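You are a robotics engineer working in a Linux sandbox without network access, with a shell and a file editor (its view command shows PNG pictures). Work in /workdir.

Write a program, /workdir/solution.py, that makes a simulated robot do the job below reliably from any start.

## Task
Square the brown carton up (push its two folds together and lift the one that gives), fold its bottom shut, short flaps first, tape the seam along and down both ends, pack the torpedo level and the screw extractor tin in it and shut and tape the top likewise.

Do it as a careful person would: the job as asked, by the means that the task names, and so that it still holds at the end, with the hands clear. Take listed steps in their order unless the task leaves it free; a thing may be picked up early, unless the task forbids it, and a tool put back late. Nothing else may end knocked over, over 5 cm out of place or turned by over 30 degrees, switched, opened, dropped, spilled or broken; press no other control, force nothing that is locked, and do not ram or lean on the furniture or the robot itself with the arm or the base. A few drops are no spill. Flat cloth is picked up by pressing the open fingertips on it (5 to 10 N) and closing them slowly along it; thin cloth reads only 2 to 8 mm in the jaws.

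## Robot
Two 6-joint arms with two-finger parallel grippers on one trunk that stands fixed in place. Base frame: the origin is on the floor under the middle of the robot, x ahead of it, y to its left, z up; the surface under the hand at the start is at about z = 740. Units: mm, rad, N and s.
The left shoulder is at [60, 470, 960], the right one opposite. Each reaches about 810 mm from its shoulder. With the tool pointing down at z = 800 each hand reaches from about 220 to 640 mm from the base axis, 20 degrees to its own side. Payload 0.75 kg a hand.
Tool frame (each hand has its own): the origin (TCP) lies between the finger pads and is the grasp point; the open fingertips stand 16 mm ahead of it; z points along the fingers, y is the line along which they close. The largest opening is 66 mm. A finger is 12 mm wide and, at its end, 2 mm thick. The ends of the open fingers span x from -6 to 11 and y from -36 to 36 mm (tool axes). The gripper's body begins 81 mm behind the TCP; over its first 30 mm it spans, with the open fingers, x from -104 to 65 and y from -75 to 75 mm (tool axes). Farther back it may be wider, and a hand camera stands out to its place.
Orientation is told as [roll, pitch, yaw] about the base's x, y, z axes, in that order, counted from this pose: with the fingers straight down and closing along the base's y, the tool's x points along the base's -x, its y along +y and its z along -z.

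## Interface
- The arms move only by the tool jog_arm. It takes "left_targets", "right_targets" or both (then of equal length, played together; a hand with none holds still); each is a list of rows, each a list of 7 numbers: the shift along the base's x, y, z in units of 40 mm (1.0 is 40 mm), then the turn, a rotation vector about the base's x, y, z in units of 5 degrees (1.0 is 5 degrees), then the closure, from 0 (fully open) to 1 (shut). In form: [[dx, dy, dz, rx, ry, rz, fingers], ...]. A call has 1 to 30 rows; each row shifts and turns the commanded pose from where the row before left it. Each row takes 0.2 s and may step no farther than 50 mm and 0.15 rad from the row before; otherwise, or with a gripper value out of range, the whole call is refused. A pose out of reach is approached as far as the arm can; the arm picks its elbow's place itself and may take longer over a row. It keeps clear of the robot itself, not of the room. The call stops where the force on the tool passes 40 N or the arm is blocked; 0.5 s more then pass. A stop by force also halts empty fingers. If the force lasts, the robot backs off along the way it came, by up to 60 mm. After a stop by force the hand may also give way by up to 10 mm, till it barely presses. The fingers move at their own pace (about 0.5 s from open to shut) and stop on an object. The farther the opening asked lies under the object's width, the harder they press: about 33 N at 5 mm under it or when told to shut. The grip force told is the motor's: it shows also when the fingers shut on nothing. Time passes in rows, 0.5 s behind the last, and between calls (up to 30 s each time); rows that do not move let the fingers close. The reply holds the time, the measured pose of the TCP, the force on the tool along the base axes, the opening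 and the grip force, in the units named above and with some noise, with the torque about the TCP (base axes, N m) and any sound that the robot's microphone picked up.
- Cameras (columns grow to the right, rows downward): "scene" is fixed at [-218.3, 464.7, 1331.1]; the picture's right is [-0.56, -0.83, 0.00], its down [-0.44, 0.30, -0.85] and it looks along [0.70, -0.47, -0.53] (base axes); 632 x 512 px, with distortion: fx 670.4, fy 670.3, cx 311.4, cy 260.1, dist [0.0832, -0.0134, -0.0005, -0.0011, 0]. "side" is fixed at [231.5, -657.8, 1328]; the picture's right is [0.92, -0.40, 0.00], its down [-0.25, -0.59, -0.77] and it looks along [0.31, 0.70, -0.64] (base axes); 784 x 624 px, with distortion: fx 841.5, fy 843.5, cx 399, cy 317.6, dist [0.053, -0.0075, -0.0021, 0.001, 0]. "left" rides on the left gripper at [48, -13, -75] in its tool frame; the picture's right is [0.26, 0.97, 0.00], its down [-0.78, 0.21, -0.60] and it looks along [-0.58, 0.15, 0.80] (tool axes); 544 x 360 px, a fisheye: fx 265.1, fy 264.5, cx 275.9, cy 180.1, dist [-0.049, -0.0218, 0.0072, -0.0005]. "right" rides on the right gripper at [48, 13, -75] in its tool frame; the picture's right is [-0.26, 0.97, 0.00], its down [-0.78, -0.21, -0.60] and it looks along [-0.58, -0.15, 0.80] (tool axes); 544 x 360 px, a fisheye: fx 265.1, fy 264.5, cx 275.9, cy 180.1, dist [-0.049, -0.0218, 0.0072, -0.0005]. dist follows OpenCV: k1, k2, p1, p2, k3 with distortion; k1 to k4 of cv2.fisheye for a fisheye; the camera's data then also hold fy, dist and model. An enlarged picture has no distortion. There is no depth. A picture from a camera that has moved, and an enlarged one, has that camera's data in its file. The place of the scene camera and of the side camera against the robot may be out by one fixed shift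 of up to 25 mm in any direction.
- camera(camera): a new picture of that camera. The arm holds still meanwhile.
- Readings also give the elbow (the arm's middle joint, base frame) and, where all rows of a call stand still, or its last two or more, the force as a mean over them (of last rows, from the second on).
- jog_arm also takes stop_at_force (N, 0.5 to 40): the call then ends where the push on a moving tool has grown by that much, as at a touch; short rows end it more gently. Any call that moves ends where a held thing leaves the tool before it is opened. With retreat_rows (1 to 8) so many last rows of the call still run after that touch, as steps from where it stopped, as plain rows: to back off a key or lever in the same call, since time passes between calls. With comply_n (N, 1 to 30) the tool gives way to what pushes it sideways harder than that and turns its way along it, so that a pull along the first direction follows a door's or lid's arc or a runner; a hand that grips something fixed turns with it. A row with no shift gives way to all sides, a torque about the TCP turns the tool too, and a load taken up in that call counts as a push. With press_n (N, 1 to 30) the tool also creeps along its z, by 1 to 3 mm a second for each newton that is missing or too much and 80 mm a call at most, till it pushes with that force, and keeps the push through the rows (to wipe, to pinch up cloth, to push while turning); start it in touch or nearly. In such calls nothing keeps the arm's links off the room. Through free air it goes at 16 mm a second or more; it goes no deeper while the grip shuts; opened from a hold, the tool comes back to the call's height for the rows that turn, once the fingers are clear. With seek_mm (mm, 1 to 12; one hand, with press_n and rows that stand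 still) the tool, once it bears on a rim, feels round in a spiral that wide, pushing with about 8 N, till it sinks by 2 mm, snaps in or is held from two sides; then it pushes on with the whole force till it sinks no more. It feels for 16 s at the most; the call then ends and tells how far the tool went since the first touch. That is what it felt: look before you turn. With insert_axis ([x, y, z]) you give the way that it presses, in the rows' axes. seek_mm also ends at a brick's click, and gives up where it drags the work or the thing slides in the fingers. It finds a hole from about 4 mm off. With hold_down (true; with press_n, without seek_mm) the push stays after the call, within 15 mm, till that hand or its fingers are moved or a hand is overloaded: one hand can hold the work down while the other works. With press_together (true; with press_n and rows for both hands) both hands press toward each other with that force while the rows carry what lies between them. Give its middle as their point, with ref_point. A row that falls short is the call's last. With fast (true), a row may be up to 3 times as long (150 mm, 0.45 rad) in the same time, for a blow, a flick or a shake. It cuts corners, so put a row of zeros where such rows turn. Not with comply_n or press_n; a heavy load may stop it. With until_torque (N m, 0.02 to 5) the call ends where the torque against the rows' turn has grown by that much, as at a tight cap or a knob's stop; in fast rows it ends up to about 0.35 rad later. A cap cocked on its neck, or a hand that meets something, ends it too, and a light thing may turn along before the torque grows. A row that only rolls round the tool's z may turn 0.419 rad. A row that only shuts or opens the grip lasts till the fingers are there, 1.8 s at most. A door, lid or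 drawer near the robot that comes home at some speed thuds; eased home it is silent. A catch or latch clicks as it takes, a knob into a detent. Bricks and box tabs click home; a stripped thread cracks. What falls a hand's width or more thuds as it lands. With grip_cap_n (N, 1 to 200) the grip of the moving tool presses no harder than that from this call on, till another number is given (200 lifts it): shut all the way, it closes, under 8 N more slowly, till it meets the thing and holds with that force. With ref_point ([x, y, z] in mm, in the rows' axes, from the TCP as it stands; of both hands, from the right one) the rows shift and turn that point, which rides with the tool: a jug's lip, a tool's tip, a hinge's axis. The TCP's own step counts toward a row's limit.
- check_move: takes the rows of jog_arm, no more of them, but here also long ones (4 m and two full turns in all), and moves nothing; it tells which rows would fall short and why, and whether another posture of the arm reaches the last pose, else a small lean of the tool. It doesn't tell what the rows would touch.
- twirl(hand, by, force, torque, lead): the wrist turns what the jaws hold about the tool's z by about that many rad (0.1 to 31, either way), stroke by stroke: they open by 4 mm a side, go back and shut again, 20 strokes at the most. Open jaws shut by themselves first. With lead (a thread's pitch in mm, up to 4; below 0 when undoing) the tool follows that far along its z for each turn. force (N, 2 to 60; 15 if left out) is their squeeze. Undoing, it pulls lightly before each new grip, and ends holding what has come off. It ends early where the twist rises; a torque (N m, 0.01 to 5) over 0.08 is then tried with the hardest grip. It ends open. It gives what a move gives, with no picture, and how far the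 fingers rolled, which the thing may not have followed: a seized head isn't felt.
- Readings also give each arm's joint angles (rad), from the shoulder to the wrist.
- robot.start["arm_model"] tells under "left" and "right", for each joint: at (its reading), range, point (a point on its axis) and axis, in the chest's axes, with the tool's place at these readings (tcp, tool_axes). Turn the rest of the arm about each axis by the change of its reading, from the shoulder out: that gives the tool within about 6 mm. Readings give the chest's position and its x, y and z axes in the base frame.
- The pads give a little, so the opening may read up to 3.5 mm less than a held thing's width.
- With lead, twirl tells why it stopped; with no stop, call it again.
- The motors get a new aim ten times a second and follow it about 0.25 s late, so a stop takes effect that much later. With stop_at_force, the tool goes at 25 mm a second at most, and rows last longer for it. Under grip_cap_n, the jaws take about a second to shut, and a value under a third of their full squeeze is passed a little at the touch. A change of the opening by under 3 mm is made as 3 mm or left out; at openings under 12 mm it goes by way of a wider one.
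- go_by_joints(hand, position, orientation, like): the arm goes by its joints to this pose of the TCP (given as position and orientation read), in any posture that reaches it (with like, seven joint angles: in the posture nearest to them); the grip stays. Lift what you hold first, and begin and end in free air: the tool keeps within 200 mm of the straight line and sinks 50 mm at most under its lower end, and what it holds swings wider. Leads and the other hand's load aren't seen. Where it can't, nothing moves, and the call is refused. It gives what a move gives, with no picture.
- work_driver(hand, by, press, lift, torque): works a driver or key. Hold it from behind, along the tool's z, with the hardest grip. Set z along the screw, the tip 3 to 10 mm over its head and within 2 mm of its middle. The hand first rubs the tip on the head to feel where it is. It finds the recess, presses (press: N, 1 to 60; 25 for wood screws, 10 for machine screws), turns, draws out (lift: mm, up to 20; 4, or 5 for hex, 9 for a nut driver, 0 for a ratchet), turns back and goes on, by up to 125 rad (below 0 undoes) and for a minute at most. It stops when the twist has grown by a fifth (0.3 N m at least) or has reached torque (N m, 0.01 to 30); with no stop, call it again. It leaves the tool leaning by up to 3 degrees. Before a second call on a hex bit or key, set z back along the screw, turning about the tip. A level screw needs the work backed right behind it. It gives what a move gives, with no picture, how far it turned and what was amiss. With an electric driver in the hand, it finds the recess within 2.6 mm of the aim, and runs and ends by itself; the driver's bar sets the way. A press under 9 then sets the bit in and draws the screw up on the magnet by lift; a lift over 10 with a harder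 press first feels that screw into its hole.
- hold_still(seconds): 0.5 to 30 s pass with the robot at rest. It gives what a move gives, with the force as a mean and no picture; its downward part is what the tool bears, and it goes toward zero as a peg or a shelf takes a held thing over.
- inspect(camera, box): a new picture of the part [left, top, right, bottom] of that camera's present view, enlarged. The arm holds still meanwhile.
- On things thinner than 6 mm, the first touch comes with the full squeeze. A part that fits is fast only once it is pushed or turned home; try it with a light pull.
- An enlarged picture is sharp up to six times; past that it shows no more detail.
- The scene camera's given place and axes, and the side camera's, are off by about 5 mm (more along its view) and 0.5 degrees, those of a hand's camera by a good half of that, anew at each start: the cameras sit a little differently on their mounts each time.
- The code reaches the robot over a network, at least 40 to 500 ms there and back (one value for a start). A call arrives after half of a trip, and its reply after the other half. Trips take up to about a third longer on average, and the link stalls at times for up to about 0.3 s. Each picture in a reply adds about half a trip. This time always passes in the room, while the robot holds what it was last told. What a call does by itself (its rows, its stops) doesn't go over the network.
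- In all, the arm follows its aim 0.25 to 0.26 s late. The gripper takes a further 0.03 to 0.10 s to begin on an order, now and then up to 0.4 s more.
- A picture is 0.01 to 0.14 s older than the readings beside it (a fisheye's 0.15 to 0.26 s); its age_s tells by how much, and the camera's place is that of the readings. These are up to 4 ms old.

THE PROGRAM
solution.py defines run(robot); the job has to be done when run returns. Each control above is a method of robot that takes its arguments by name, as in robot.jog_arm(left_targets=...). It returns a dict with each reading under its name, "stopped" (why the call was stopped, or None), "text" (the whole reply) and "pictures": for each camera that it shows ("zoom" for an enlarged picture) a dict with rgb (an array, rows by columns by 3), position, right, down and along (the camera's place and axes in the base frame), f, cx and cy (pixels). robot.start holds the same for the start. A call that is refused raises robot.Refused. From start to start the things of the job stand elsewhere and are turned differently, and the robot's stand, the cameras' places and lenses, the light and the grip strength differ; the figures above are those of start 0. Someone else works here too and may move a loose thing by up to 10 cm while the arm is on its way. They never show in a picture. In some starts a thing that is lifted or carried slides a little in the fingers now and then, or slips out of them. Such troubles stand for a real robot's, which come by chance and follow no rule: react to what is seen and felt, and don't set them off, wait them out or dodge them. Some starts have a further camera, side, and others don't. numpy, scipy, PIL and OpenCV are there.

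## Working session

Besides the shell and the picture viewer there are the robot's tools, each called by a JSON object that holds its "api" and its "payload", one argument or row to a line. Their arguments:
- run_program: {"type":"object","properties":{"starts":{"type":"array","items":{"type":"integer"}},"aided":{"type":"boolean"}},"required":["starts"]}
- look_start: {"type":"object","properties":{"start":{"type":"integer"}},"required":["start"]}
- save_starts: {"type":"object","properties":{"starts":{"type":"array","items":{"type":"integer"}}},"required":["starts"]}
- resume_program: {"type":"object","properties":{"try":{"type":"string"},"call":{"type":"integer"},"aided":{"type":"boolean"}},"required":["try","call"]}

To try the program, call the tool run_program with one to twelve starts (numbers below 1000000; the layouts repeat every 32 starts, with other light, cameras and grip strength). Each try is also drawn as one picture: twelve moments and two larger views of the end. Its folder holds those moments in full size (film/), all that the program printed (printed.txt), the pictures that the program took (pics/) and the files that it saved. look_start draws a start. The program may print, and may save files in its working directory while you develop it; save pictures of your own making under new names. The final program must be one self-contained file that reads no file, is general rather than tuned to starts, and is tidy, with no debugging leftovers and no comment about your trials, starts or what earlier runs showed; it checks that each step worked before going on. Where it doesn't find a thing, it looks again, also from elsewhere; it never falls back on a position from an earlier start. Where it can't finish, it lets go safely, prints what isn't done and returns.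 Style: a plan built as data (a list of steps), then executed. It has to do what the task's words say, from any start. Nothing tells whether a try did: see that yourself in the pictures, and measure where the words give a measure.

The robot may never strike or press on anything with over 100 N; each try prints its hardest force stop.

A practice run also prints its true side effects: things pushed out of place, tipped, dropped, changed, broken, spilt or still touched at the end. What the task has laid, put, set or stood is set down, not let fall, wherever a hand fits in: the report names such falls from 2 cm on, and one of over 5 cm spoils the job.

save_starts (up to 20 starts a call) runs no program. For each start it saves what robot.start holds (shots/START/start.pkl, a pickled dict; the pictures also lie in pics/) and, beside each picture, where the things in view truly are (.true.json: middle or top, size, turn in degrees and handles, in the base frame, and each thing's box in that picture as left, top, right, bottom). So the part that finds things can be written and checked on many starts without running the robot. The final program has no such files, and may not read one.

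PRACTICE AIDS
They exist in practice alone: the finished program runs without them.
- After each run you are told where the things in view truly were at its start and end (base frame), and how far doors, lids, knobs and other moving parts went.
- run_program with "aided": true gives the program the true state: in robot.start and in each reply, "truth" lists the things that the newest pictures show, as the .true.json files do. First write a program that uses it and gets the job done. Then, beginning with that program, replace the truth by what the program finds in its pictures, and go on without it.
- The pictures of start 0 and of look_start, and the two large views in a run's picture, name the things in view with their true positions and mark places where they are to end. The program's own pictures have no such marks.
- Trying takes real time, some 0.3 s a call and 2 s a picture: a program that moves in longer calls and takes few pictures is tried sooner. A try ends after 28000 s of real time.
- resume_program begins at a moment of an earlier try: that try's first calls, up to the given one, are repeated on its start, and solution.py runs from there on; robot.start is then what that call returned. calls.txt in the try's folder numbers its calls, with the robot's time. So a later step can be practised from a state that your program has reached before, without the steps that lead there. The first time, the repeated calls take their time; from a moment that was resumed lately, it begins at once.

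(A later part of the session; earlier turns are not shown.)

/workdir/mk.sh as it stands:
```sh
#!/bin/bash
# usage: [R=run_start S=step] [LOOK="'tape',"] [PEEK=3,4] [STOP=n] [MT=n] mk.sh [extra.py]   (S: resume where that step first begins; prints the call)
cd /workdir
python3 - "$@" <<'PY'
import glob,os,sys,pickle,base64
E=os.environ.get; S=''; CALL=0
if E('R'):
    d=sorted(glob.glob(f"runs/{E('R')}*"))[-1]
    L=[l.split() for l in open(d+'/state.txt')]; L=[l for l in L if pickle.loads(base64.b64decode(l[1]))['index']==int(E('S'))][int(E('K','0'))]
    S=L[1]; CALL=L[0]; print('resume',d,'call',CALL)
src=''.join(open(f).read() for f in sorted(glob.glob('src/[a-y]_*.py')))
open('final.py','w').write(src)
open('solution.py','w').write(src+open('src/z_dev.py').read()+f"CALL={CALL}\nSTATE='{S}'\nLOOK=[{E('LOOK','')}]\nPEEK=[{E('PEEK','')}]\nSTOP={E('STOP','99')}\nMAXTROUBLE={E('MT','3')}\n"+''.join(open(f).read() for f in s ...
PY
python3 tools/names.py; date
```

```bash
cd /workdir; cat src/z_dev.py
```

```text
# ================= dev only
import builtins, time, pickle, base64, sys, traceback
from scipy.optimize import least_squares
np.set_printoptions(precision=2, suppress=True, linewidth=200)
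def print(*a,**k):
    with open('log.txt','a') as f: builtins.print(*a,**k,file=f)
def I(v): return '('+' '.join('%d'%round(x) for x in v)+')'
STEPFUNS={f.__name__ for s in PLAN for f in (s.do,s.worked)}|{'take','bring','put_back','release','clamp','gun_in_hand','set_down','tip_gun_over','turn_gun_over','rake'}
def where():
    f=sys._getframe(2); o=[]
    while f:
        if f.f_code.co_name in STEPFUNS: o.append('%s:%d'%(f.f_code.co_name,f.f_lineno-f.f_code.co_firstlineno))
        f=f.f_back
    return '/'.join(o[::-1])
def flat_truth(T):
    L=[(n,q) for n,q in (('front bottom flap',(-93.5,0)),('front top flap',(93.5,0)),('back bottom flap',(-93.5,-169.9)),('back top flap',(93.5,-169.9)),('brown carton',(0,0)),('back wall',(0,-169.9)),('left wall',(0,35.1)),('right wall',(0,-205)),('left top flap',(89.8,35.1)),('left bottom flap',(-89.8,35.1)),('right top flap',(89.8,-205)),('right bottom flap',(-89.8,-205))) if n in T]
    P=np.array([T[n]['centre'][:2] for n,q in L]); Q=np.array([q for n,q in L])
    return least_squares(lambda p:(Q@rz(p[2])[:2,:2].T+p[:2]-P).ravel(),[400,-100,0]).x
THINGS={T.name:T for T in (LEVEL,TIN,GUN)}
KEEP=('aim','lead','push','grip','point','errors','carton','height','skew','flaps','gun_place','mem','index','cams','heard','tapings','clamping','sure','creased')
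class Proxy:
    def __init__(s,r): s.r=r; s.start=r.start; s.Refused=r.Refused; s.calls=CALL
    def jog_arm(s,**k): s.calls+=1; return s.r.jog_arm(**k)
    def camera(s,**k): s.calls+=1; s.last=s.r.camera(**k); return s.last
class Dev(Job):
    def __init__(s,robot):
        super().__init__(Proxy(robot)); s.t0=time.time(); s.T={}; s.ALL={}; s.mem=np.eye(4); s.index=0; s.warn={}; s.cams=list(robot.start.get('pictures',[])); s.aided='truth' in robot.start; s.last=None; s.troubles=0
        if STATE: s.restore(pickle.loads(base64.b64decode(STATE)))
    def restore(s,d):
        s.__dict__.update(d); s.things={n:t and Sighting(t[0],THINGS[n].forms[t[1]]) for n,t in s.things.items()}; s.load={h:l and Load(THINGS[l[0]],l[1]) for h,l in s.load.items()}
    def state(s):
        d={k:v for k,v in s.__dict__.items() if k in KEEP}
        d['things']={n:t and (t.pose,[i for i,f in enumerate(THINGS[n].forms) if f is t.form][0]) for n,t in s.things.items()}; d['load']={h:l and (l.thing.name,l.taken_at) for h,l in s.load.items()}
        return d
    def dump(s):
        with open('state.txt','a') as f: f.write('%d %s\n'%(s.robot.calls,base64.b64encode(pickle.dumps(s.state())).decode()))
    def rows(s,h,beats):
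        Q=np.array([joints_for(h,p,s.joints(h)[4]) for p in [s.aim[h]]+[b[0] for b in beats]]); far=max(stretch(h,b[0]) for b in beats)-REACH
        if far>2: s.warn[h+' beyond']=round(far)
        q=min(Q,key=slack)
        if slack(q)<0.03: s.warn[h+' limit']=I(np.degrees(q))
        if np.abs(np.diff(Q,axis=0)).max()>0.5: s.warn[h+' jump']=I(np.degrees(Q[0]))+I(np.degrees(Q[-1]))
        return super().rows(h,beats)
    def move(s,paths,**kw):
        w=where()
        try: super().move(paths,**kw)
        finally:
            o='m %s #%d'%(w,s.robot.calls)
            for h,p in paths.items():
                d,r=between(p[-1] if isinstance(p,list) else p,s.pose(h))
                o+=' | %s%s e%s%s F%s w%.0f'%(h[0],I(place(s.pose(h))),I(d),I(np.degrees(r)) if norm(r)>0.05 else '',I(s.reply[h+'_force']),s.width(h))
            ex=[l for l in s.reply['text'].split('\n') if l and not l.startswith(('time_s','left_','right_','chest','left joints','right joints','stops so far'))]
            print(o+''.join(' TEXT '+l[:110] for l in ex)+(' WARN %s'%s.warn if s.warn else '')); s.warn={}
        if s.aided and any(n in w for n in LOOK): s.outside()
    def truth(s,r): s.T={t['name'].replace('brown carton ','').replace('red ',''):t for t in r.get('truth',[])}; s.ALL.update(s.T)
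    def outside(s,c='side'):
        r=s.robot.camera(camera=c if c in s.cams else 'scene'); s.truth(r); s.st()
    def view(s,h):
        v=super().view(h); s.truth(s.robot.last)
        with open('views.pkl','ab') as f: pickle.dump(dict(call=s.robot.calls,where=where(),hand=h,pic={k:x for k,x in s.robot.last['pictures'][h].items() if k!='rgb'},joints=v.joints,state=s.state(),T=s.T,poses={k:s.pose(k) for k in HANDS}),f)
        return v
    def true_carton(s):
        T=s.T
        if s.height==LYING:
            if s.skew>80 and 'back wall' in T: p=flat_truth(T); return s.mem@at(*p[:2],TABLE)@rz(p[2])
            if 'brown carton' in T: c=T['brown carton']; return s.mem@at(*c['centre'][:2],TABLE)@rz(c['yaw']+90)
        elif 'left wall' in T and 'right wall' in T:
            l=np.array(T['left wall']['centre']); r=np.array(T['right wall']['centre']); d=(l-r)*np.sign((l-r)@s.carton[:3,1])
            return s.mem@at(*((l+r)/2)[:2],TABLE)@rz(np.degrees(np.arctan2(-d[0],d[1])))
    def true_gun(s):
        g=s.T.get('tape gun')
        if not g or not s.load['right']: return None
        c=carry(s.mem,g['centre']); d=carry(s.mem,g['handles'][0])-c; N=s.pose('right')@inv(on_handle(50))
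        def pose(r): P=turn(r)@N; P[:3,3]=c-P[:3,:3]@[-141.5,50.5,0]; return P
        def res(r): P=pose(r); return [*(P[:3,:3]@[-93.9,-17.7,0]-d),np.degrees(np.arccos(P[2,2]))-g['tilt'],*(r*5)]
        return pose(least_squares(res,np.zeros(3)).x)
    def st(s):
        T=s.T
        if not T or s.carton is None: return
        P=s.true_carton(); w=T.get('left wall') or T.get('right wall'); c=T.get('brown carton')
        o='   true '+('%s %.0f'%(I(place(P)[:2]),heading(P)) if P is not None else '?')+(' z%d tilt %d'%(c['centre'][2],c['tilt']) if c else '')+' wall %s'%(w and round(w['now']))
        for e in ('bottom','top'): o+=' %s '%e+' '.join('%d'%round(T[f'{n} {e} flap']['now']) if f'{n} {e} flap' in T else '?' for n in ('left','right','front','back'))
        G=s.true_gun()
        if G is not None and G[2,3]>800:
            D=inv(s.pose('right')@inv(on_handle(50)))@G; Q=inv((s.carton if P is None else P)@at(z=s.height+6))@G
            o+=' | inhand %s%s roller %s lean %.0f side %.0f steer %.0f'%(I(place(D)),I(np.degrees(between(np.eye(4),D)[1])),I(place(Q)),np.degrees(np.arctan2(-Q[1,0],-Q[2,0])),np.degrees(np.arcsin(-Q[2,2])),np.degrees(np.arcsin(Q[1,2])))
        print(o+' #%d'%s.robot.calls)
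    def see_carton(s,views):
        FITS.clear(); ok=super().see_carton(views); C=[coverage(views,placed_carton(s.height,*f.values)) for f in FITS]; k=int(np.argmax([c+f.share/3 for c,f in zip(C,FITS)])); f=FITS[k]
        print('  see %s %s share %.2f %s n %d cov %.2f%s%s'%(where(),I(f.values),f.share,f.shares,f.count,C[k],' RUMMAGED %.2f/%.2f'%(FITS[0].share,C[0]) if len(FITS)>1 else '','' if ok else ' UNSEEN')); s.st(); return ok
FITS=[]; _fit=fit; _find=find; _refine=refine; _inhand=gun_in_hand; JOB=None
def fit(*a,**k):
    f=_fit(*a,**k); FITS.append(f)
    if len(f.values)>20: print('  cal %s share %.2f min %.2f'%(f.values[:3],f.share,f.shares.min()))
    return f
def versus(thing,got):
    t=JOB.T.get(thing.name)
    if got is None or t is None: return 'found %s in view %s'%(got is not None,t is not None)
    D=inv(JOB.mem@at(*t['centre'][:2],TABLE)@rz(t['yaw'])@(at(141.5,-50.5) if thing is GUN else at()))@got.pose
    return 'err %s %.1f tilt %s'%(I(place(D)[:2]),wrap(heading(D),180),t['tilt'])
def find(views,thing):
    if len(views)>2 and JOB.ALL: p=flat_truth(JOB.ALL); JOB.mem=JOB.carton@inv(at(*p[:2],TABLE)@rz(p[2])); JOB.T=JOB.ALL
    FITS.clear(); got=_find(views,thing)
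    print('  find',thing.name[-5:],got and '%s %.0f w%d'%(I(place(got.pose)[:2]),heading(got.pose),got.form.width),['%.2f/%d'%(f.share,f.count) for f in FITS],versus(thing,got)); return got
def refine(views,thing,rough):
    got,f=_refine(views,thing,rough)
    if sys._getframe(1).f_code.co_name=='take': print('  again',thing.name[-5:],I(f.values),'%.2f/%d'%(f.share,f.count),versus(thing,got))
    return got,f
def gun_in_hand(job):
    FITS.clear(); held=_inhand(job); f=max(FITS,key=merit); D=on_handle(50)@inv(held)
    print('  gun %s %.2f/%d -> inhand %s%s'%(I(f.values),f.share,f.count,I(place(D)),I(np.degrees(between(np.eye(4),D)[1])))); job.st(); return held
_shows=tape_shows
def tape_shows(view,rim,strip):
    r=_shows(view,rim,strip); print('  tape',view.hand,''.join('#' if x else '.' for x in r)); return r
class Halt(BaseException): pass
def traced(i,step):
    def do(job,*a):
        job.index=i; job.dump()
        if i>=STOP: raise Halt
        print('STEP %d %s t=%.0f/%.0f'%(i,step.what,job.reply['time_s'],time.time()-job.t0)); return watch(step.do,job,a)
    def worked(job,*a):
        ok=watch(step.worked,job,a)
        if not ok: job.troubles+=1; print('CHECK FAILED')
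        if job.aided and (not ok or i in PEEK): job.outside()
        if job.troubles>MAXTROUBLE: raise Halt
        return ok
    def watch(f,job,a):
        try: return f(job,*a)
        except Trouble as e:
            job.troubles+=1; print('TROUBLE',str(e)[:120]); job.outside()
            if job.troubles>MAXTROUBLE: raise Halt
            raise
    return step._replace(do=do,worked=worked)
def run(robot):
    global JOB
    JOB=Dev(robot); PLAN[:]=[traced(i,s) for i,s in enumerate(PLAN)]
    try: execute(JOB,JOB.index)
    except Halt: print('HALT')
    except Exception: print('CRASH',traceback.format_exc()[-900:])
    print('END t=%.0f/%.0f troubles %d'%(JOB.reply['time_s'],time.time()-JOB.t0,JOB.troubles))
```

```bash
cd /workdir; cat src/c_things.py
```

```text
# ---------------------------------------------------------------- the scene

# x, y, z, dip, slew and roll of the poses from which the hands look at the table
LOOKOUTS = {
    "left": [(360, 90, 940, 60, 30, -50), (420, 130, 910, 100, 0, -90), (470, 330, 920, 40, 20, -90),
             (340, 40, 1000, 50, -40, -20), (440, 10, 980, 20, 0, 50), (350, 240, 940, 20, -20, 60), (420, 260, 1000, 90, 0, 0)],
    "right": [(360, -170, 980, 80, 20, -30), (420, -150, 910, 40, 0, -50), (400, -270, 900, 100, -40, 80),
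              (320, -250, 920, 50, -10, 60), (360, -440, 980, 20, 20, -60), (360, -450, 970, 30, -20, -90), (460, -520, 980, 90, 0, 0)],
}
SEARCH_PLACES = {"left": [(380, 330), (380, 170), (300, 90), (440, 420), (300, 460)],
                 "right": [(340, -540), (360, -400), (420, -640), (300, -660), (330, -300)]}
OVERVIEW = {hand: at(380, SIDE[hand] * 240 - 40, 1070) @ rx(-40 * SIDE[hand]) @ DOWN for hand in HANDS}  # of the carton
Load = namedtuple("Load", "thing taken_at")


def close_to(pose, other, shift, angle):
    return norm(place(pose) - place(other)) < shift and abs(wrap(heading(pose) - heading(other), 180)) < angle


class Job(Arms):
    """The arms, with what is known of the carton and of the loose things."""

    def __init__(self, robot):
        super().__init__(robot)
        self.carton, self.height, self.skew, self.flaps = None, LYING, FLAT, UP
        self.sure = True  # that the carton has not been pushed about since it was last seen
        self.creased = set()  # the carton's heights at which its long flaps have been folded
        self.things = {}  # the last sighting of each
        self.load = {hand: None for hand in HANDS}
        self.gun_place = None  # where the tape gun lay at first
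        self.clamping = 0.0  # the force with which the hands squeeze the carton
        self.tapings = Counter()  # by the carton's height

    def rim(self):
        return self.carton @ at(z=self.height)

    def holds(self, hand):
        return self.load[hand] is not None and self.width(hand) > 12

    def see_carton(self, views):
        """Bring what is known of the carton up to date. Tells whether the views show it."""
        def shape(values):
            return placed_carton(self.height, *values)

        def fitted(guess):
            return fit(views, shape, guess, [20, 20, 6, 8 if self.height == LYING else 3, 10, 10, 10, 10], BROWN, inner=0.3)

        def worth(found):
            return coverage(views, shape(found.values)) + found.share / 3

        here = [*place(self.carton)[:2], heading(self.carton)]
        found = fitted([*here, self.skew, *self.flaps])
        if found.share < 0.6 or worth(found) < 0.95:
            if self.height == LYING:
                forms = [(skew, *UP) for skew in (FLAT, 60, 30, 0)]
            else:
                forms = [(0, *flaps) for flaps in [UP, SHORT_DOWN] + [NEAR_AJAR, AJAR, SHUT] * (self.height in self.creased)]
            found = max([found] + [fitted(rummage(views, shape, [*here, *form])) for form in forms], key=worth)
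        if found.share < 0.42 or worth(found) < 0.75:
            return False
        self.carton, self.skew, self.flaps = at(*found.values[:2], TABLE) @ rz(found.values[2]), found.values[3], found.values[4:]
        return True

    def look(self, targets):
        """Find the carton from the poses that targets() gives for its place; in doubt, first from high above."""
        for _ in range(3):
            if not self.sure:
                self.swing(OVERVIEW, grip={hand: 0 for hand in HANDS})
                require(self.see_carton(self.views()), "the carton is not to be seen")
            before = self.carton
            self.swing(targets(), grip={hand: 0 for hand in HANDS})
            self.sure = self.see_carton(self.views()) and close_to(self.carton, before, 35, 15)
            if self.sure:
                return
        require(close_to(self.carton, before, 35, 15), "the carton is not found twice in one place")

    def spot(self, thing):
        """Look for a thing from where its hand is, then from elsewhere. Tells whether it lies where it was thought to."""
        hand, before = thing.hand, self.things.get(thing.name)
        seen, elsewhere = find([self.view(hand)], thing), list(SEARCH_PLACES[hand])
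        while seen is None and elsewhere:
            self.rise(hand, 1040)
            self.travel(hand, at(*elsewhere.pop(0), 1040) @ ry(20) @ DOWN, grip={hand: 0})
            seen = find([self.view(hand)], thing)
        require(seen is not None, f"the {thing.name} is nowhere to be seen")
        self.things[thing.name] = seen
        return before is not None and close_to(seen.pose, before.pose, 15, 12)

    def rise(self, hand, height):
        if self.aim[hand][2, 3] < height - 5:
            self.move({hand: at(z=height - self.aim[hand][2, 3]) @ self.aim[hand]})


def lookout(hand, x, y, z, dip, slew, roll):
    return at(x, y, z) @ rz(SIDE[hand] * slew) @ rx(SIDE[hand] * (dip - 90)) @ rz(roll) @ DOWN


def survey(job):
    """Find the flat carton and, with it as a target, the errors of both arms; then find the loose things."""
    views = []
    for i in range(len(LOOKOUTS["left"])):
        job.swing({hand: lookout(hand, *LOOKOUTS[hand][i]) for hand in HANDS})
        views += job.views()
    x, y, yaw, _ = search(views, BROWN, (274, 410), 10, range(-48, 49, 3))
    guess = [*carry(at(x, y) @ rz(yaw), [0, WIDTH / 2, 0])[:2], yaw]
    for hand in HANDS:
        guess += [*np.zeros(6), *mount_error([view for view in views if view.hand == hand]), 0, 0, 0]

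    def cameras(values):
        return [view.corrected(values[3:].reshape(2, 12)[HANDS.index(view.hand)]) for view in views]

    found = fit(views, lambda values: placed_carton(LYING, *values[:3], FLAT), guess,
                [40, 40, 10] + 2 * [1, 1, 1, 2.5, 2.5, 2.5, 0.7, 0.7, 0.7, 0.3, 0.3, 0.3], BROWN, cameras,
                loose=[0.7] * 3 + [0.15] * 3, reaches=(40, 28, 18, 12, 8, 5, 3, 3))
    require(found.share > 0.7, "the pictures of the flat carton don't agree")
    job.errors = dict(zip(HANDS, found.values[3:].reshape(2, 12)))
    job.aim = {hand: job.pose(hand) for hand in HANDS}
    job.carton = at(*found.values[:2], TABLE) @ rz(found.values[2])
    for view in views:
        view.pose = view.corrected(job.errors[view.hand])
    job.things = {thing.name: find(views, thing) for thing in (LEVEL, TIN, GUN)}


def all_found(job):
    for thing in (LEVEL, TIN, GUN):
        if job.things[thing.name] is None:
            job.spot(thing)
    return all(job.things.values())


# ---------------------------------------------------------------- loose things

# Poses of the hand in a thing's frame: to look from, to pause at, to grip at, and as it is once the fingers have shut.
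Grasp = namedtuple("Grasp", "look pause grip held")
HAND_CORNERS = np.array([[-104, 0, -81], [65, 0, -81], [0, 75, -81], [0, -75, -81]])
HANDLE = at(-186, 32, -1)  # where the tape gun is gripped, in its frame
BUTT = 69.0  # from there to where it is gripped to let it hang
GUN_STAND = at(470, -595, TABLE) @ rz(12) @ at(186, -32)  # where the right arm can take the gun as taping needs it
CLEAR_Y = 290.0  # the carton and the hands need the table up to here
PARKING = [at(x, y, TABLE) for y in (405, 335) for x in range(540, 339, -20)]


def first_grasp(thing, pose, options, turns=None, middle=at(z=24)):
    """The first grasp that the thing's hand reaches, or None; options are (tilt along it, cant across it, shift)."""
    turns = turns or sorted((0, 180), key=lambda angle: abs(wrap(heading(pose) + angle + 25 * SIDE[thing.hand])))
    for (tilt, cant, shift), half_turn in product(options, turns):
        point = middle @ at(shift, 0, abs(cant) / 3) @ rz(half_turn)
        grip = point @ rx(cant) @ ry(tilt) @ DOWN
        if carry(grip, HAND_CORNERS)[:, 2].min() > 15 and comfortable(thing.hand, pose @ grip):
            return Grasp(at(z=40) @ grip @ at(z=-90), at(z=20) @ grip @ at(z=-30), grip, point @ ry(tilt) @ DOWN)
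    return None


def slants(form, shifts):
    return sorted(product(range(-45, 46, 5), range(-form.cant, form.cant + 1, 7), shifts), key=lambda option: np.abs(option) @ [1, 4, 0.7])


def from_above(thing, seen):
    return first_grasp(thing, seen.pose, [(0, 0, 0)])


def leaning(thing, seen):
    return first_grasp(thing, seen.pose, slants(seen.form, np.linspace(-1, 1, 5) * (thing.length / 2 - 28)))


def by_handle(thing, seen):
    """An upturned gun is taken by its butt, so that it hangs when it is lifted."""
    shifts = [-BUTT] if seen.form.roll == 180 else np.linspace(0, -BUTT, 4)
    grasp = first_grasp(thing, seen.pose, slants(seen.form, shifts), (0, 180), HANDLE @ at(z=28))
    return grasp and grasp._replace(look=at(*place(HANDLE) - place(grasp.grip) + [0, 0, 180]) @ grasp.grip)


def take(job, thing, way):
    """Grip a thing. Returns the grasp that way(thing, sighting) gives, or None if it gives none for where the thing lies."""
    hand, in_sight = thing.hand, False
    for _ in range(8):
        (pose, form), grasp = job.things[thing.name], way(thing, job.things[thing.name])
        if grasp is None:
            return None
        if not in_sight or job.aim[hand][2, 3] > 1000:
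            job.travel(hand, pose @ grasp.look, grip={hand: 0})
        if not in_sight:
            in_sight = job.spot(thing)
            if not in_sight:
                job.rise(hand, 900)
            continue
        job.swing({hand: pose @ grasp.pause})
        job.settle({hand: pose @ grasp.pause})
        seen, found = refine([job.view(hand)], thing, job.things[thing.name])
        in_sight = found.share > 0.35 and close_to(seen.pose @ grasp.grip, pose @ grasp.grip, 14, 6)
        if not in_sight:
            continue
        job.move({hand: pose @ grasp.grip}, step=10, grip={hand: closure(form.width + 30)})
        require(norm(place(job.pose(hand)) - place(pose @ grasp.grip)) < 10, f"the fingers did not get round the {thing.name}")
        job.settle({hand: pose @ grasp.grip}, within=4)
        job.fingers(hand, 0)
        require(abs(job.width(hand) - form.width) < 7, f"the fingers missed the {thing.name}")
        job.load[hand] = Load(thing, job.pose(hand))
        return grasp
    raise Trouble(f"the {thing.name} is not found twice in one place")


def rake(job, thing):
    """Draw a thing that can't be gripped where it lies nearer, with the shut fingertips behind it or else on it."""
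    hand, (pose, form) = thing.hand, job.things[thing.name]
    top = form.shape[form.shape[..., 2] > form.shape[..., 2].max() - 1]
    summit = carry(pose, top.mean(axis=0))
    frame = at(*summit) @ rz(np.degrees(np.arctan2(*(summit - shoulder(hand))[1::-1])))

    def tips(x, z=0):
        poses = [frame @ at(x, 0, z) @ ry(-tilt) @ DOWN @ TIPS for tilt in range(0, 57, 2)]
        return next((pose for pose in poses if stretch(hand, pose) < REACH - 50), poses[-1])

    behind = 18 + min(np.ptp(top, axis=0)[:2] / 2 / (np.abs(inv(pose) @ frame)[:2, 0] + 1e-6))
    start = behind if stretch(hand, tips(behind)) < REACH + 5 else 0
    require(stretch(hand, tips(0)) < REACH, f"the {thing.name} lies out of reach")
    job.travel(hand, tips(start, 70), grip={hand: 1})
    job.move({hand: tips(start)}, step=8, touch=True)
    force = downward(12 * job.press({hand: downward(12)}))
    job.move({hand: [tips(start - way) for way in range(20, 141, 20)]}, step=8, push={hand: force})
    job.move({hand: at(z=90) @ job.aim[hand]}, step=15)
    job.swing({hand: frame @ at(-260, 0, 200) @ DOWN}, grip={hand: 0})
    job.spot(thing)


def release(job, hand, room=20):
    thing = job.load[hand].thing
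    require(job.holds(hand), f"the {thing.name} slipped out of the fingers")
    job.load[hand] = None
    job.fingers(hand, job.width(hand) + room)


def bring(job, thing, grasp, goal, lift):
    """Carry the gripped thing low over the table and set it down at the goal."""
    job.move({thing.hand: [at(z=lift) @ job.things[thing.name].pose @ grasp.grip, at(z=lift) @ goal @ grasp.held]}, step=20)
    set_down(job, thing, grasp, goal)


def set_down(job, thing, grasp, goal):
    """Set the gripped thing down at the goal and go up to look at it."""
    hand, form = thing.hand, job.things[thing.name].form
    job.move({hand: at(z=-3) @ goal @ grasp.held}, step=10)
    if job.reply[hand + "_force"][2] < 8:  # the table does not bear it yet
        job.settle({hand: at(z=-3) @ goal @ grasp.held}, within=8)
    release(job, hand, room=26)
    job.things[thing.name] = Sighting(goal, form)
    job.move({hand: [job.aim[hand] @ at(z=-40), at(z=90) @ job.aim[hand] @ at(z=-40)]})
    job.swing({hand: goal @ grasp.look}, grip={hand: 0})


def put_back(job, hand):
    """Set what the hand holds down where it was taken."""
    thing, taken_at = job.load[hand] or (None, None)
    if thing is not None:
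        job.travel(hand, at(-40, 0, 220) @ taken_at, high=thing is GUN)
        job.move({hand: at(z=25) @ taken_at}, step=15)
        job.move({hand: at(z=-3) @ taken_at}, step=8, touch=True)
        release(job, hand, room=40)
        job.move({hand: at(z=75) @ taken_at}, step=15, grip={hand: 0}, rest=1)


def spine(thing, pose):
    return carry(pose, np.linspace([-thing.length / 2, 0, 0], [thing.length / 2, 0, 0], 9))


def gap(job, thing, pose):
    """The room between a thing at this pose and the other one that goes into the carton."""
    other = TIN if thing.name == LEVEL.name else LEVEL
    width, beside = job.things[thing.name].form.width, job.things[other.name]
    return np.linalg.norm(spine(thing, pose)[:, None] - spine(other, beside.pose), axis=2).min() - (width + beside.form.width) / 2


def out_of_the_way(job, thing):
    pose, form = job.things[thing.name]
    return spine(thing, pose)[:, 1].min() - form.width / 2 > CLEAR_Y and gap(job, thing, pose) > 15 and from_above(thing, job.things[thing.name]) is not None


def crosses(job, thing, goal):
    """Whether the thing's way to the goal leads over the other one."""
    gaps = [gap(job, thing, blend(job.things[thing.name].pose, goal, part)) for part in np.linspace(0, 1, 15)]
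    return min(gaps) < min(18, gaps[0] - 3)


def bring_to_first(job, thing, grasp, goals):
    """Bring the gripped thing to the first goal that has room for it and to which the hand can carry it."""
    start = job.things[thing.name].pose @ grasp.grip
    for goal in goals:
        if gap(job, thing, goal) > 30 and all(comfortable(thing.hand, blend(start, goal @ grasp.held, part)) for part in np.linspace(0.3, 1, 8)):
            return bring(job, thing, grasp, goal, lift=80 if crosses(job, thing, goal) else 40)
    raise Trouble(f"there is no room for the {thing.name}")


def draw_near(job, thing):
    """Bring a far thing nearer to the left shoulder with the thing's hand."""
    grasp = take(job, thing, leaning)
    if grasp is None:
        return rake(job, thing)
    pose = job.things[thing.name].pose
    shifts = sorted(product(range(-210, 1, 15), range(0, 211, 15)),
                    key=lambda shift: norm(shift) + 4 * max(0, stretch("left", at(*shift, 24) @ pose @ DOWN) - 555))
    bring_to_first(job, thing, grasp, [at(*shift) @ pose for shift in shifts])
    job.spot(thing)


def take_from_above(job, thing):
    """Grip a thing with the left hand upright; a far one is first drawn near by whichever hand gets at it."""
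    for _ in range(5):
        grasp, seen = take(job, thing, from_above), job.things[thing.name]
        if grasp is not None:
            return grasp
        nearer = min(HANDS, key=lambda hand: stretch(hand, seen.pose))
        hand = next((hand for hand in HANDS if leaning(thing._replace(hand=hand), seen)), nearer)
        if hand == "right":
            job.travel("left", HOME["left"])
        draw_near(job, thing._replace(hand=hand))
        if hand == "right":
            job.travel("right", HOME["right"])
    raise Trouble(f"the {thing.name} can't be gripped")


def park(job):
    """Put the things that go into the carton out of its way, to the left; the one that lies farther left goes first."""
    for thing in sorted((TIN, LEVEL), key=lambda thing: -job.things[thing.name].pose[1, 3]):
        if out_of_the_way(job, thing):
            job.travel("left", at(z=154) @ job.things[thing.name].pose @ DOWN, grip={"left": 0})
        else:
            grasp = take_from_above(job, thing)
            turns = sorted((0, 180), key=lambda angle: abs(wrap(angle - heading(job.things[thing.name].pose))))
            goals = [spot @ rz(angle) for spot in PARKING for angle in turns]
            bring_to_first(job, thing, grasp, sorted(goals, key=lambda goal: crosses(job, thing, goal)))
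        job.spot(thing)


def parked(job):
    return out_of_the_way(job, TIN) and out_of_the_way(job, LEVEL)


def tip_gun_over(job, grasp):
    """Lean the gripped gun, which stands on its edge, over till it settles on its side plate."""
    axis = at(*place(grasp.held))
    bring(job, GUN, grasp._replace(held=at(z=16) @ axis @ rx(-48) @ inv(axis) @ grasp.held), GUN_STAND, lift=10)


def turn_gun_over(job, grasp):
    """Let the upturned gun hang from the fingers, swing its roller out to the other side and lay it down there."""
    def hand(angle, pitch):
        return GUN_STAND @ at(-255 * cosd(angle), 32, 28 + 255 * sind(angle)) @ ry(-pitch) @ rz(180 * (grasp.grip[1, 1] > 0)) @ DOWN

    job.move({"right": at(z=100) @ job.aim["right"]}, step=15)
    job.move({"right": at(*[450, -550, 1040] - place(job.aim["right"])) @ job.aim["right"]}, step=15)
    job.swing({"right": at(z=70) @ hand(50, 0)})
    job.move({"right": [at(z=30) @ hand(65, 35), *(hand(angle, 35) for angle in range(60, 0, -10))]}, step=12)
    set_down(job, GUN, Grasp(HANDLE @ at(z=180) @ DOWN, None, None, at(z=8) @ inv(GUN_STAND) @ hand(0, 30)), GUN_STAND)


def shift_gun(job, goal):
    """Slide the tape gun to the goal, or to where it lay at first; one that has fallen over is first set right."""
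    for _ in range(6):
        grasp = take(job, GUN, by_handle)
        pose, form = job.things[GUN.name]
        job.gun_place = pose if job.gun_place is None else job.gun_place
        if grasp is None:
            rake(job, GUN)
        elif form.roll:
            (tip_gun_over if form.roll == 90 else turn_gun_over)(job, grasp)
            job.spot(GUN)
        else:
            return bring(job, GUN, grasp, job.gun_place if goal is None else goal, lift=12)
    raise Trouble("the tape gun can't be set right")


def gun_lies(job, goal):
    job.spot(GUN)
    pose, form = job.things[GUN.name]
    return form.roll == 0 and close_to(pose, job.gun_place if goal is None else goal, 25, 7)
```

```bash
cd /workdir; for s in 50 44; do grep -A1 -E "^  gun " runs/093_start$s/log.txt | grep -v "^--" | sed 's/.*| inhand/     true inhand/' | cut -c1-150; done; grep -E "^m tape:(3[6-9]|4[0-2])" runs/093_start44/log.txt | cut -c1-130
```

```text
  gun (-2 -1 8 35) 0.70/53 -> inhand (-3 1 42)(0 -15 0)
     true inhand (-1 -2 46)(-2 -15 0) roller (-46 -156 39) lean 5 side -16 steer 0 #210
  gun (-2 0 7 38) 0.69/47 -> inhand (-1 0 32)(0 -12 0)
     true inhand (1 -5 34)(1 -12 0) roller (-33 -152 29) lean 4 side -13 steer 2 #287
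  gun (-2 0 8 35) 0.68/46 -> inhand (-2 0 41)(0 -15 0)
     true inhand (-1 -5 42)(0 -14 0) roller (-51 -155 38) lean 5 side -15 steer 1 #366
  gun (-1 -1 7 35) 0.82/62 -> inhand (-4 1 42)(0 -15 0)
     true inhand (-2 -5 42)(1 -15 0) roller (-40 -153 46) lean 5 side -15 steer 2 #553
  gun (-2 0 1 53) 0.84/64 -> inhand (1 0 -10)(0 3 0)
     true inhand (4 -4 -8)(-2 3 -1) roller (17 -160 37) lean 5 side 3 steer -2 #184
  gun (-4 0 -2 51) 0.88/67 -> inhand (4 0 -2)(0 1 0)
     true inhand (7 -4 -1)(0 1 -1) roller (1 -155 37) lean 5 side 1 steer 1 #374
  gun (-1 0 0 53) 0.88/67 -> inhand (1 0 -9)(0 3 0)
     true inhand (3 -3 -11)(1 3 0) roller (24 -160 41) lean 5 side 4 steer 1 #453
m tape:36 #201 | r(136 25 1055) e(-18 1 -15)(-3 0 3) F(5 -14 -7) w22
m tape:37 #202 | r(121 35 1082) e(-9 -1 13)(-1 -1 2) F(4 -15 -7) w22
m tape:38 #203 | r(132 34 1050) e(2 -2 -2) F(0 0 -1) w22
m tape:39 #204 | r(157 28 1044) e(12 -4 -7) F(-7 16 -6) w23 TEXT heard: rip
m tape:40 #205 | r(159 29 1004) e(12 -8 -5) F(-6 2 1) w23 TEXT heard: rip
m tape:41 #206 | r(209 2 1053) e(5 -2 0) F(-4 17 1) w23
m tape:42 #207 | r(156 24 1181) e(0 6 3) F(2 -17 -14) w23 TEXT heard: snap
m tape:36 #391 | r(167 30 975) e(-12 -2 -13)(-3 0 3) F(3 -13 -2) w22
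m tape:37 #392 | r(152 42 1003) e(-4 -1 15)(-1 -2 3) F(4 -14 -4) w22
m tape:38 #393 | r(155 43 970) e(0 -1 0) F(1 -10 -2) w22
m tape:39 #394 | r(184 30 960) e(15 -9 -9)(-2 -1 -3) F(-5 10 -9) w24
m tape:40 #395 | r(187 32 919) e(15 -13 -9)(-1 0 -3) F(-4 -5 1) w24 TEXT heard: snap, rip
m tape:41 #396 | r(235 6 971) e(7 -4 -2) F(-4 16 -4) w24
m tape:42 #397 | r(182 29 1095) e(0 4 -1) F(2 -14 -10) w23 TEXT heard: snap
m tape:36 #470 | r(172 30 976) e(-13 -3 -10)(-3 0 3) F(3 -14 -2) w22
m tape:37 #471 | r(157 42 1003) e(-4 -2 16)(-1 -2 2) F(3 -14 -3) w22
m tape:38 #472 | r(162 43 970) e(0 -1 3) F(0 -8 -1) w22
m tape:39 #473 | r(185 33 956) e(10 -7 -12) F(-8 17 -8) w23 TEXT heard: rip
m tape:40 #474 | r(189 36 917) e(10 -10 -9) F(-6 -2 0) w23 TEXT heard: rip, snap, rip
m tape:41 #475 | r(236 10 966) e(2 -3 -4) F(-6 18 -3) w23
m tape:42 #476 | r(186 32 1087) e(-1 5 -7) F(1 -12 -10) w23 TEXT heard: snap
```

```bash
cd /workdir; ./mk.sh; cp final.py solution.py; wc solution.py; python3 -c "import solution"; grep -n -E "open\(|truth|pickle|debug|TODO" solution.py
```

```text
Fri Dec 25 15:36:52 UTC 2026
 1570  9886 76150 solution.py
1263:def stands_open(job):
```

{"api": "run_program", "payload": {
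  "starts": [100,101,102,103,104,105,106,107,108,109,110,111]
}}

```text
start 100: the program ran to its end; ended at 793 s after 432 calls; force stops 0; side effects: none; picture: runs/094_start100/film.png
truly, at the start (base frame, mm): brown carton middle [389.0, -195.0, 742.0], turned -93.0 degrees; torpedo level middle [278.0, 67.0, 759.0], turned -41.0 degrees; brown carton inside top [344.0, -193.0, 828.0], turned -93.0 degrees; screw extractor tin middle [540.0, 95.0, 755.0], turned 148.0 degrees; brown carton back wall middle [380.0, -365.0, 752.0], turned to 178.0 degrees (shut 90.0, open 0.0); brown carton back top flap middle [474.0, -369.0, 752.0], turned to 0.0 degrees (shut 90.0, open 0.0); brown carton left wall middle [391.0, -160.0, 749.0], turned to 2.0 degrees (shut 90.0, open 0.0); brown carton front top flap middle [483.0, -200.0, 742.0], turned to 0.0 degrees (shut 90.0, open 0.0); brown carton left top flap middle [481.0, -164.0, 749.0], turned to 0.0 degrees (shut 90.0, open 0.0); brown carton left bottom flap middle [301.0, -155.0, 749.0], turned to 0.0 degrees (shut 90.0, open 0.0); brown carton right wall middle [379.0, -400.0, 745.0], turned to 2.0 degrees (shut 90.0, open 0.0); brown carton right top flap middle [469.0, -404.0, 745.0], turned to -0.0 degrees (shut 90.0, open 0.0); brown carton back bottom flap middle [287.0, -360.0, 752.0], turned to 0.0 degrees (shut 90.0, open 0.0); brown carton front bottom flap middle [295.0, -190.0, 742.0], turned to 0.0 degrees (shut 90.0, open 0.0); brown carton right bottom flap middle [289.0, -395.0, 745.0], turned to -0.0 degrees (shut 90.0, open 0.0); red tape gun middle [481.0, -548.0, 769.0], turned -13.0 degrees
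truly, at the end (base frame, mm): brown carton middle [445.0, -34.0, 792.0], turned -28.0 degrees; torpedo level middle [406.0, -78.0, 766.0], turned -27.0 degrees; brown carton inside top [404.0, -111.0, 748.0], turned -28.0 degrees; screw extractor tin middle [378.0, -135.0, 762.0], turned 152.0 degrees; brown carton back top flap middle [386.0, -150.0, 843.0], turned to 90.1 degrees (shut 90.0, open 0.0); brown carton back wall middle [366.0, -188.0, 792.0], turned to 90.7 degrees (shut 90.0, open 0.0); brown carton right top flap middle [475.0, -148.0, 839.0], turned to 90.1 degrees (shut 90.0, open 0.0); brown carton right wall middle [513.0, -168.0, 792.0], turned to 89.3 degrees (shut 90.0, open 0.0); brown carton left top flap middle [336.0, -74.0, 839.0], turned to 90.0 degrees (shut 90.0, open 0.0); brown carton front top flap middle [425.0, -72.0, 843.0], turned to 90.3 degrees (shut 90.0, open 0.0); brown carton back bottom flap middle [386.0, -150.0, 742.0], turned to 90.0 degrees (shut 90.0, open 0.0); brown carton right bottom flap middle [475.0, -148.0, 745.0], turned to 89.8 degrees (shut 90.0, open 0.0); red tape gun middle [482.0, -550.0, 769.0], turned -14.0 degrees; brown carton left wall middle [297.0, -54.0, 792.0], turned to 89.3 degrees (shut 90.0, open 0.0); brown carton left bottom flap middle [336.0, -74.0, 745.0], turned to 89.8 degrees (shut 90.0, open 0.0); brown carton front bottom flap middle [425.0, -72.0, 742.0], turned to 90.0 degrees (shut 90.0, open 0.0)
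truly, parts that move: brown carton back wall turns from 90 (shut) to 0 (open) degrees: 178 at the start, 45 to 178 on the way, 90.7 at the end; brown carton back top flap turns from 90 (shut) to 0 (open) degrees: 0 at the start, -0.9 to 90.4 on the way, 90.1 at the end; brown carton left wall turns from 90 (shut) to 0 (open) degrees: 2 at the start, 2 to 135 on the way, 89.3 at the end; brown carton front top flap turns from 90 (shut) to 0 (open) degrees: 0 at the start, -2 to 90.3 on the way, 90.3 at the end; brown carton left top flap turns from 90 (shut) to 0 (open) degrees: 0 at the start, 0 to 125.4 on the way, 90 at the end; brown carton left bottom flap turns from 90 (shut) to 0 (open) degrees: 0 at the start, 0 to 134.1 on the way, 89.8 at the end; brown carton right wall turns from 90 (shut) to 0 (open) degrees: 2 at the start, 2 to 135 on the way, 89.3 at the end; brown carton right top flap turns from 90 (shut) to 0 (open) degrees: -0 at the start, -0 to 159.5 on the way, 90.1 at the end
The carton is packed and taped shut.

start 101: the program ran to its end; ended at 787 s after 421 calls; force stops 0; side effects: none; picture: runs/094_start101/film.png
truly, at the start (base frame, mm): brown carton middle [365.0, -68.0, 742.0], turned -104.0 degrees; torpedo level middle [439.0, 254.0, 759.0], turned 108.0 degrees; brown carton inside top [322.0, -57.0, 828.0], turned -104.0 degrees; screw extractor tin middle [275.0, 212.0, 755.0], turned 144.0 degrees; brown carton left bottom flap middle [287.0, -12.0, 749.0], turned to 0.0 degrees (shut 90.0, open 0.0); brown carton front bottom flap middle [274.0, -45.0, 742.0], turned to 0.0 degrees (shut 90.0, open 0.0); brown carton left wall middle [374.0, -34.0, 749.0], turned to 2.0 degrees (shut 90.0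, open 0.0); brown carton back bottom flap middle [233.0, -210.0, 752.0], turned to 0.0 degrees (shut 90.0, open 0.0); brown carton back wall middle [324.0, -233.0, 752.0], turned to 178.0 degrees (shut 90.0, open 0.0); brown carton left top flap middle [461.0, -56.0, 749.0], turned to 0.0 degrees (shut 90.0, open 0.0); brown carton front top flap middle [457.0, -91.0, 742.0], turned to 0.0 degrees (shut 90.0, open 0.0); brown carton right bottom flap middle [229.0, -245.0, 745.0], turned to -0.0 degrees (shut 90.0, open 0.0); brown carton right wall middle [316.0, -267.0, 745.0], turned to 2.0 degrees (shut 90.0, open 0.0); brown carton back top flap middle [415.0, -256.0, 752.0], turned to 0.0 degrees (shut 90.0, open 0.0); brown carton right top flap middle [403.0, -289.0, 745.0], turned to -0.0 degrees (shut 90.0, open 0.0)
truly, at the end (base frame, mm): brown carton middle [446.0, -43.0, 792.0], turned -28.0 degrees; torpedo level middle [401.0, -84.0, 766.0], turned 151.0 degrees; brown carton inside top [405.0, -120.0, 748.0], turned -28.0 degrees; screw extractor tin middle [372.0, -138.0, 761.0], turned 151.0 degrees; brown carton back top flap middle [382.0, -157.0, 843.0], turned to 90.0 degrees (shut 90.0, open 0.0); brown carton back wall middle [361.0, -195.0, 792.0], turned to 89.0 degrees (shut 90.0, open 0.0); brown carton right top flap middle [473.0, -156.0, 839.0], turned to 90.0 degrees (shut 90.0, open 0.0); brown carton front top flap middle [426.0, -81.0, 843.0], turned to 90.3 degrees (shut 90.0, open 0.0); brown carton left top flap middle [334.0, -82.0, 839.0], turned to 90.0 degrees (shut 90.0, open 0.0); brown carton right wall middle [511.0, -177.0, 792.0], turned to 91.0 degrees (shut 90.0, open 0.0); brown carton back bottom flap middle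 [382.0, -157.0, 742.0], turned to 90.0 degrees (shut 90.0, open 0.0); red tape gun middle [541.0, -463.0, 769.0], turned 1.0 degrees; brown carton right bottom flap middle [473.0, -156.0, 745.0], turned to 89.8 degrees (shut 90.0, open 0.0); brown carton left wall middle [297.0, -61.0, 792.0], turned to 91.0 degrees (shut 90.0, open 0.0); brown carton left bottom flap middle [334.0, -82.0, 745.0], turned to 89.8 degrees (shut 90.0, open 0.0); brown carton front bottom flap middle [426.0, -81.0, 742.0], turned to 90.0 degrees (shut 90.0, open 0.0)
truly, parts that move: brown carton left bottom flap turns from 90 (shut) to 0 (open) degrees: 0 at the start, 0 to 132.4 on the way, 89.8 at the end; brown carton front bottom flap turns from 90 (shut) to 0 (open) degrees: 0 at the start, 0 to 90.4 on the way, 90 at the end; brown carton left wall turns from 90 (shut) to 0 (open) degrees: 2 at the start, 2 to 135 on the way, 91 at the end; brown carton back bottom flap turns from 90 (shut) to 0 (open) degrees: 0 at the start, 0 to 90.3 on the way, 90 at the end; brown carton back wall turns from 90 (shut) to 0 (open) degrees: 178 at the start, 45 to 178 on the way, 89 at the end; brown carton left top flap turns from 90 (shut) to 0 (open) degrees: 0 at the start, 0 to 128.4 on the way, 90 at the end; brown carton front top flap turns from 90 (shut) to 0 (open) degrees: 0 at the start, -1.1 to 90.3 on the way, 90.3 at the end; brown carton right bottom flap turns from 90 (shut) to 0 (open) degrees: -0 at the start, -0 to 159.3 on the way, 89.8 at the end
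The carton is packed and taped shut.

start 102: the program ran to its end; ended at 900 s after 448 calls; force stops 1, the hardest at 40 N; side effects: none; picture: runs/094_start102/film.png
truly, at the start (base frame, mm): brown carton middle [461.0, -243.0, 742.0], turned -67.0 degrees; torpedo level middle [358.0, -20.0, 759.0], turned 170.0 degrees; brown carton inside top [420.0, -260.0, 828.0], turned -67.0 degrees; screw extractor tin middle [429.0, 136.0, 755.0], turned -157.0 degrees; brown carton back bottom flap middle [441.0, -436.0, 752.0], turned to 0.0 degrees (shut 90.0, open 0.0); brown carton front bottom flap middle [375.0, -280.0, 742.0], turned to 0.0 degrees (shut 90.0, open 0.0); brown carton left bottom flap middle [365.0, -246.0, 749.0], turned to 0.0 degrees (shut 90.0, open 0.0); brown carton back wall middle [527.0, -400.0, 752.0], turned to 178.0 degrees (shut 90.0, open 0.0); brown carton left wall middle [448.0, -211.0, 749.0], turned to 2.0 degrees (shut 90.0, open 0.0); brown carton right bottom flap middle [458.0, -467.0, 745.0], turned to -0.0 degrees (shut 90.0, open 0.0); brown carton right wall middle [541.0, -432.0, 745.0], turned to 2.0 degrees (shut 90.0, open 0.0); brown carton back top flap middle [614.0, -364.0, 752.0], turned to 0.0 degrees (shut 90.0, open 0.0); brown carton front top flap middle [548.0, -207.0, 742.0], turned to 0.0 degrees (shut 90.0, open 0.0); brown carton left top flap middle [531.0, -176.0, 749.0], turned to 0.0 degrees (shut 90.0, open 0.0); brown carton right top flap middle [624.0, -397.0, 745.0], turned to -0.0 degrees (shut 90.0, open 0.0); red tape gun middle [423.0, -650.0, 769.0], turned 19.0 degrees
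truly, at the end (base frame, mm): brown carton middle [450.0, -36.0, 792.0], turned -26.0 degrees; torpedo level middle [408.0, -79.0, 766.0], turned 154.0 degrees; brown carton inside top [413.0, -114.0, 748.0], turned -26.0 degrees; screw extractor tin middle [375.0, -134.0, 761.0], turned 154.0 degrees; brown carton back top flap middle [389.0, -151.0, 843.0], turned to 90.1 degrees (shut 90.0, open 0.0); brown carton back wall middle [370.0, -190.0, 792.0], turned to 88.2 degrees (shut 90.0, open 0.0); brown carton right top flap middle [482.0, -146.0, 839.0], turned to 90.0 degrees (shut 90.0, open 0.0); brown carton left top flap middle [339.0, -80.0, 839.0], turned to 90.0 degrees (shut 90.0, open 0.0); brown carton front top flap middle [431.0, -75.0, 843.0], turned to 90.3 degrees (shut 90.0, open 0.0); brown carton right wall middle [520.0, -166.0, 792.0], turned to 91.8 degrees (shut 90.0, open 0.0); brown carton back bottom flap middle [389.0, -151.0, 742.0], turned to 90.0 degrees (shut 90.0, open 0.0); brown carton right bottom flap middle [482.0, -146.0, 745.0], turned to 89.8 degrees (shut 90.0, open 0.0); brown carton left wall middle [300.0, -61.0, 792.0], turned to 91.8 degrees (shut 90.0, open 0.0); brown carton left bottom flap middle [339.0, -80.0, 745.0], turned to 89.8 degrees (shut 90.0, open 0.0); brown carton front bottom flap middle [431.0, -75.0, 742.0], turned to 90.0 degrees (shut 90.0, open 0.0); red tape gun middle [425.0, -650.0, 769.0], turned 19.0 degrees
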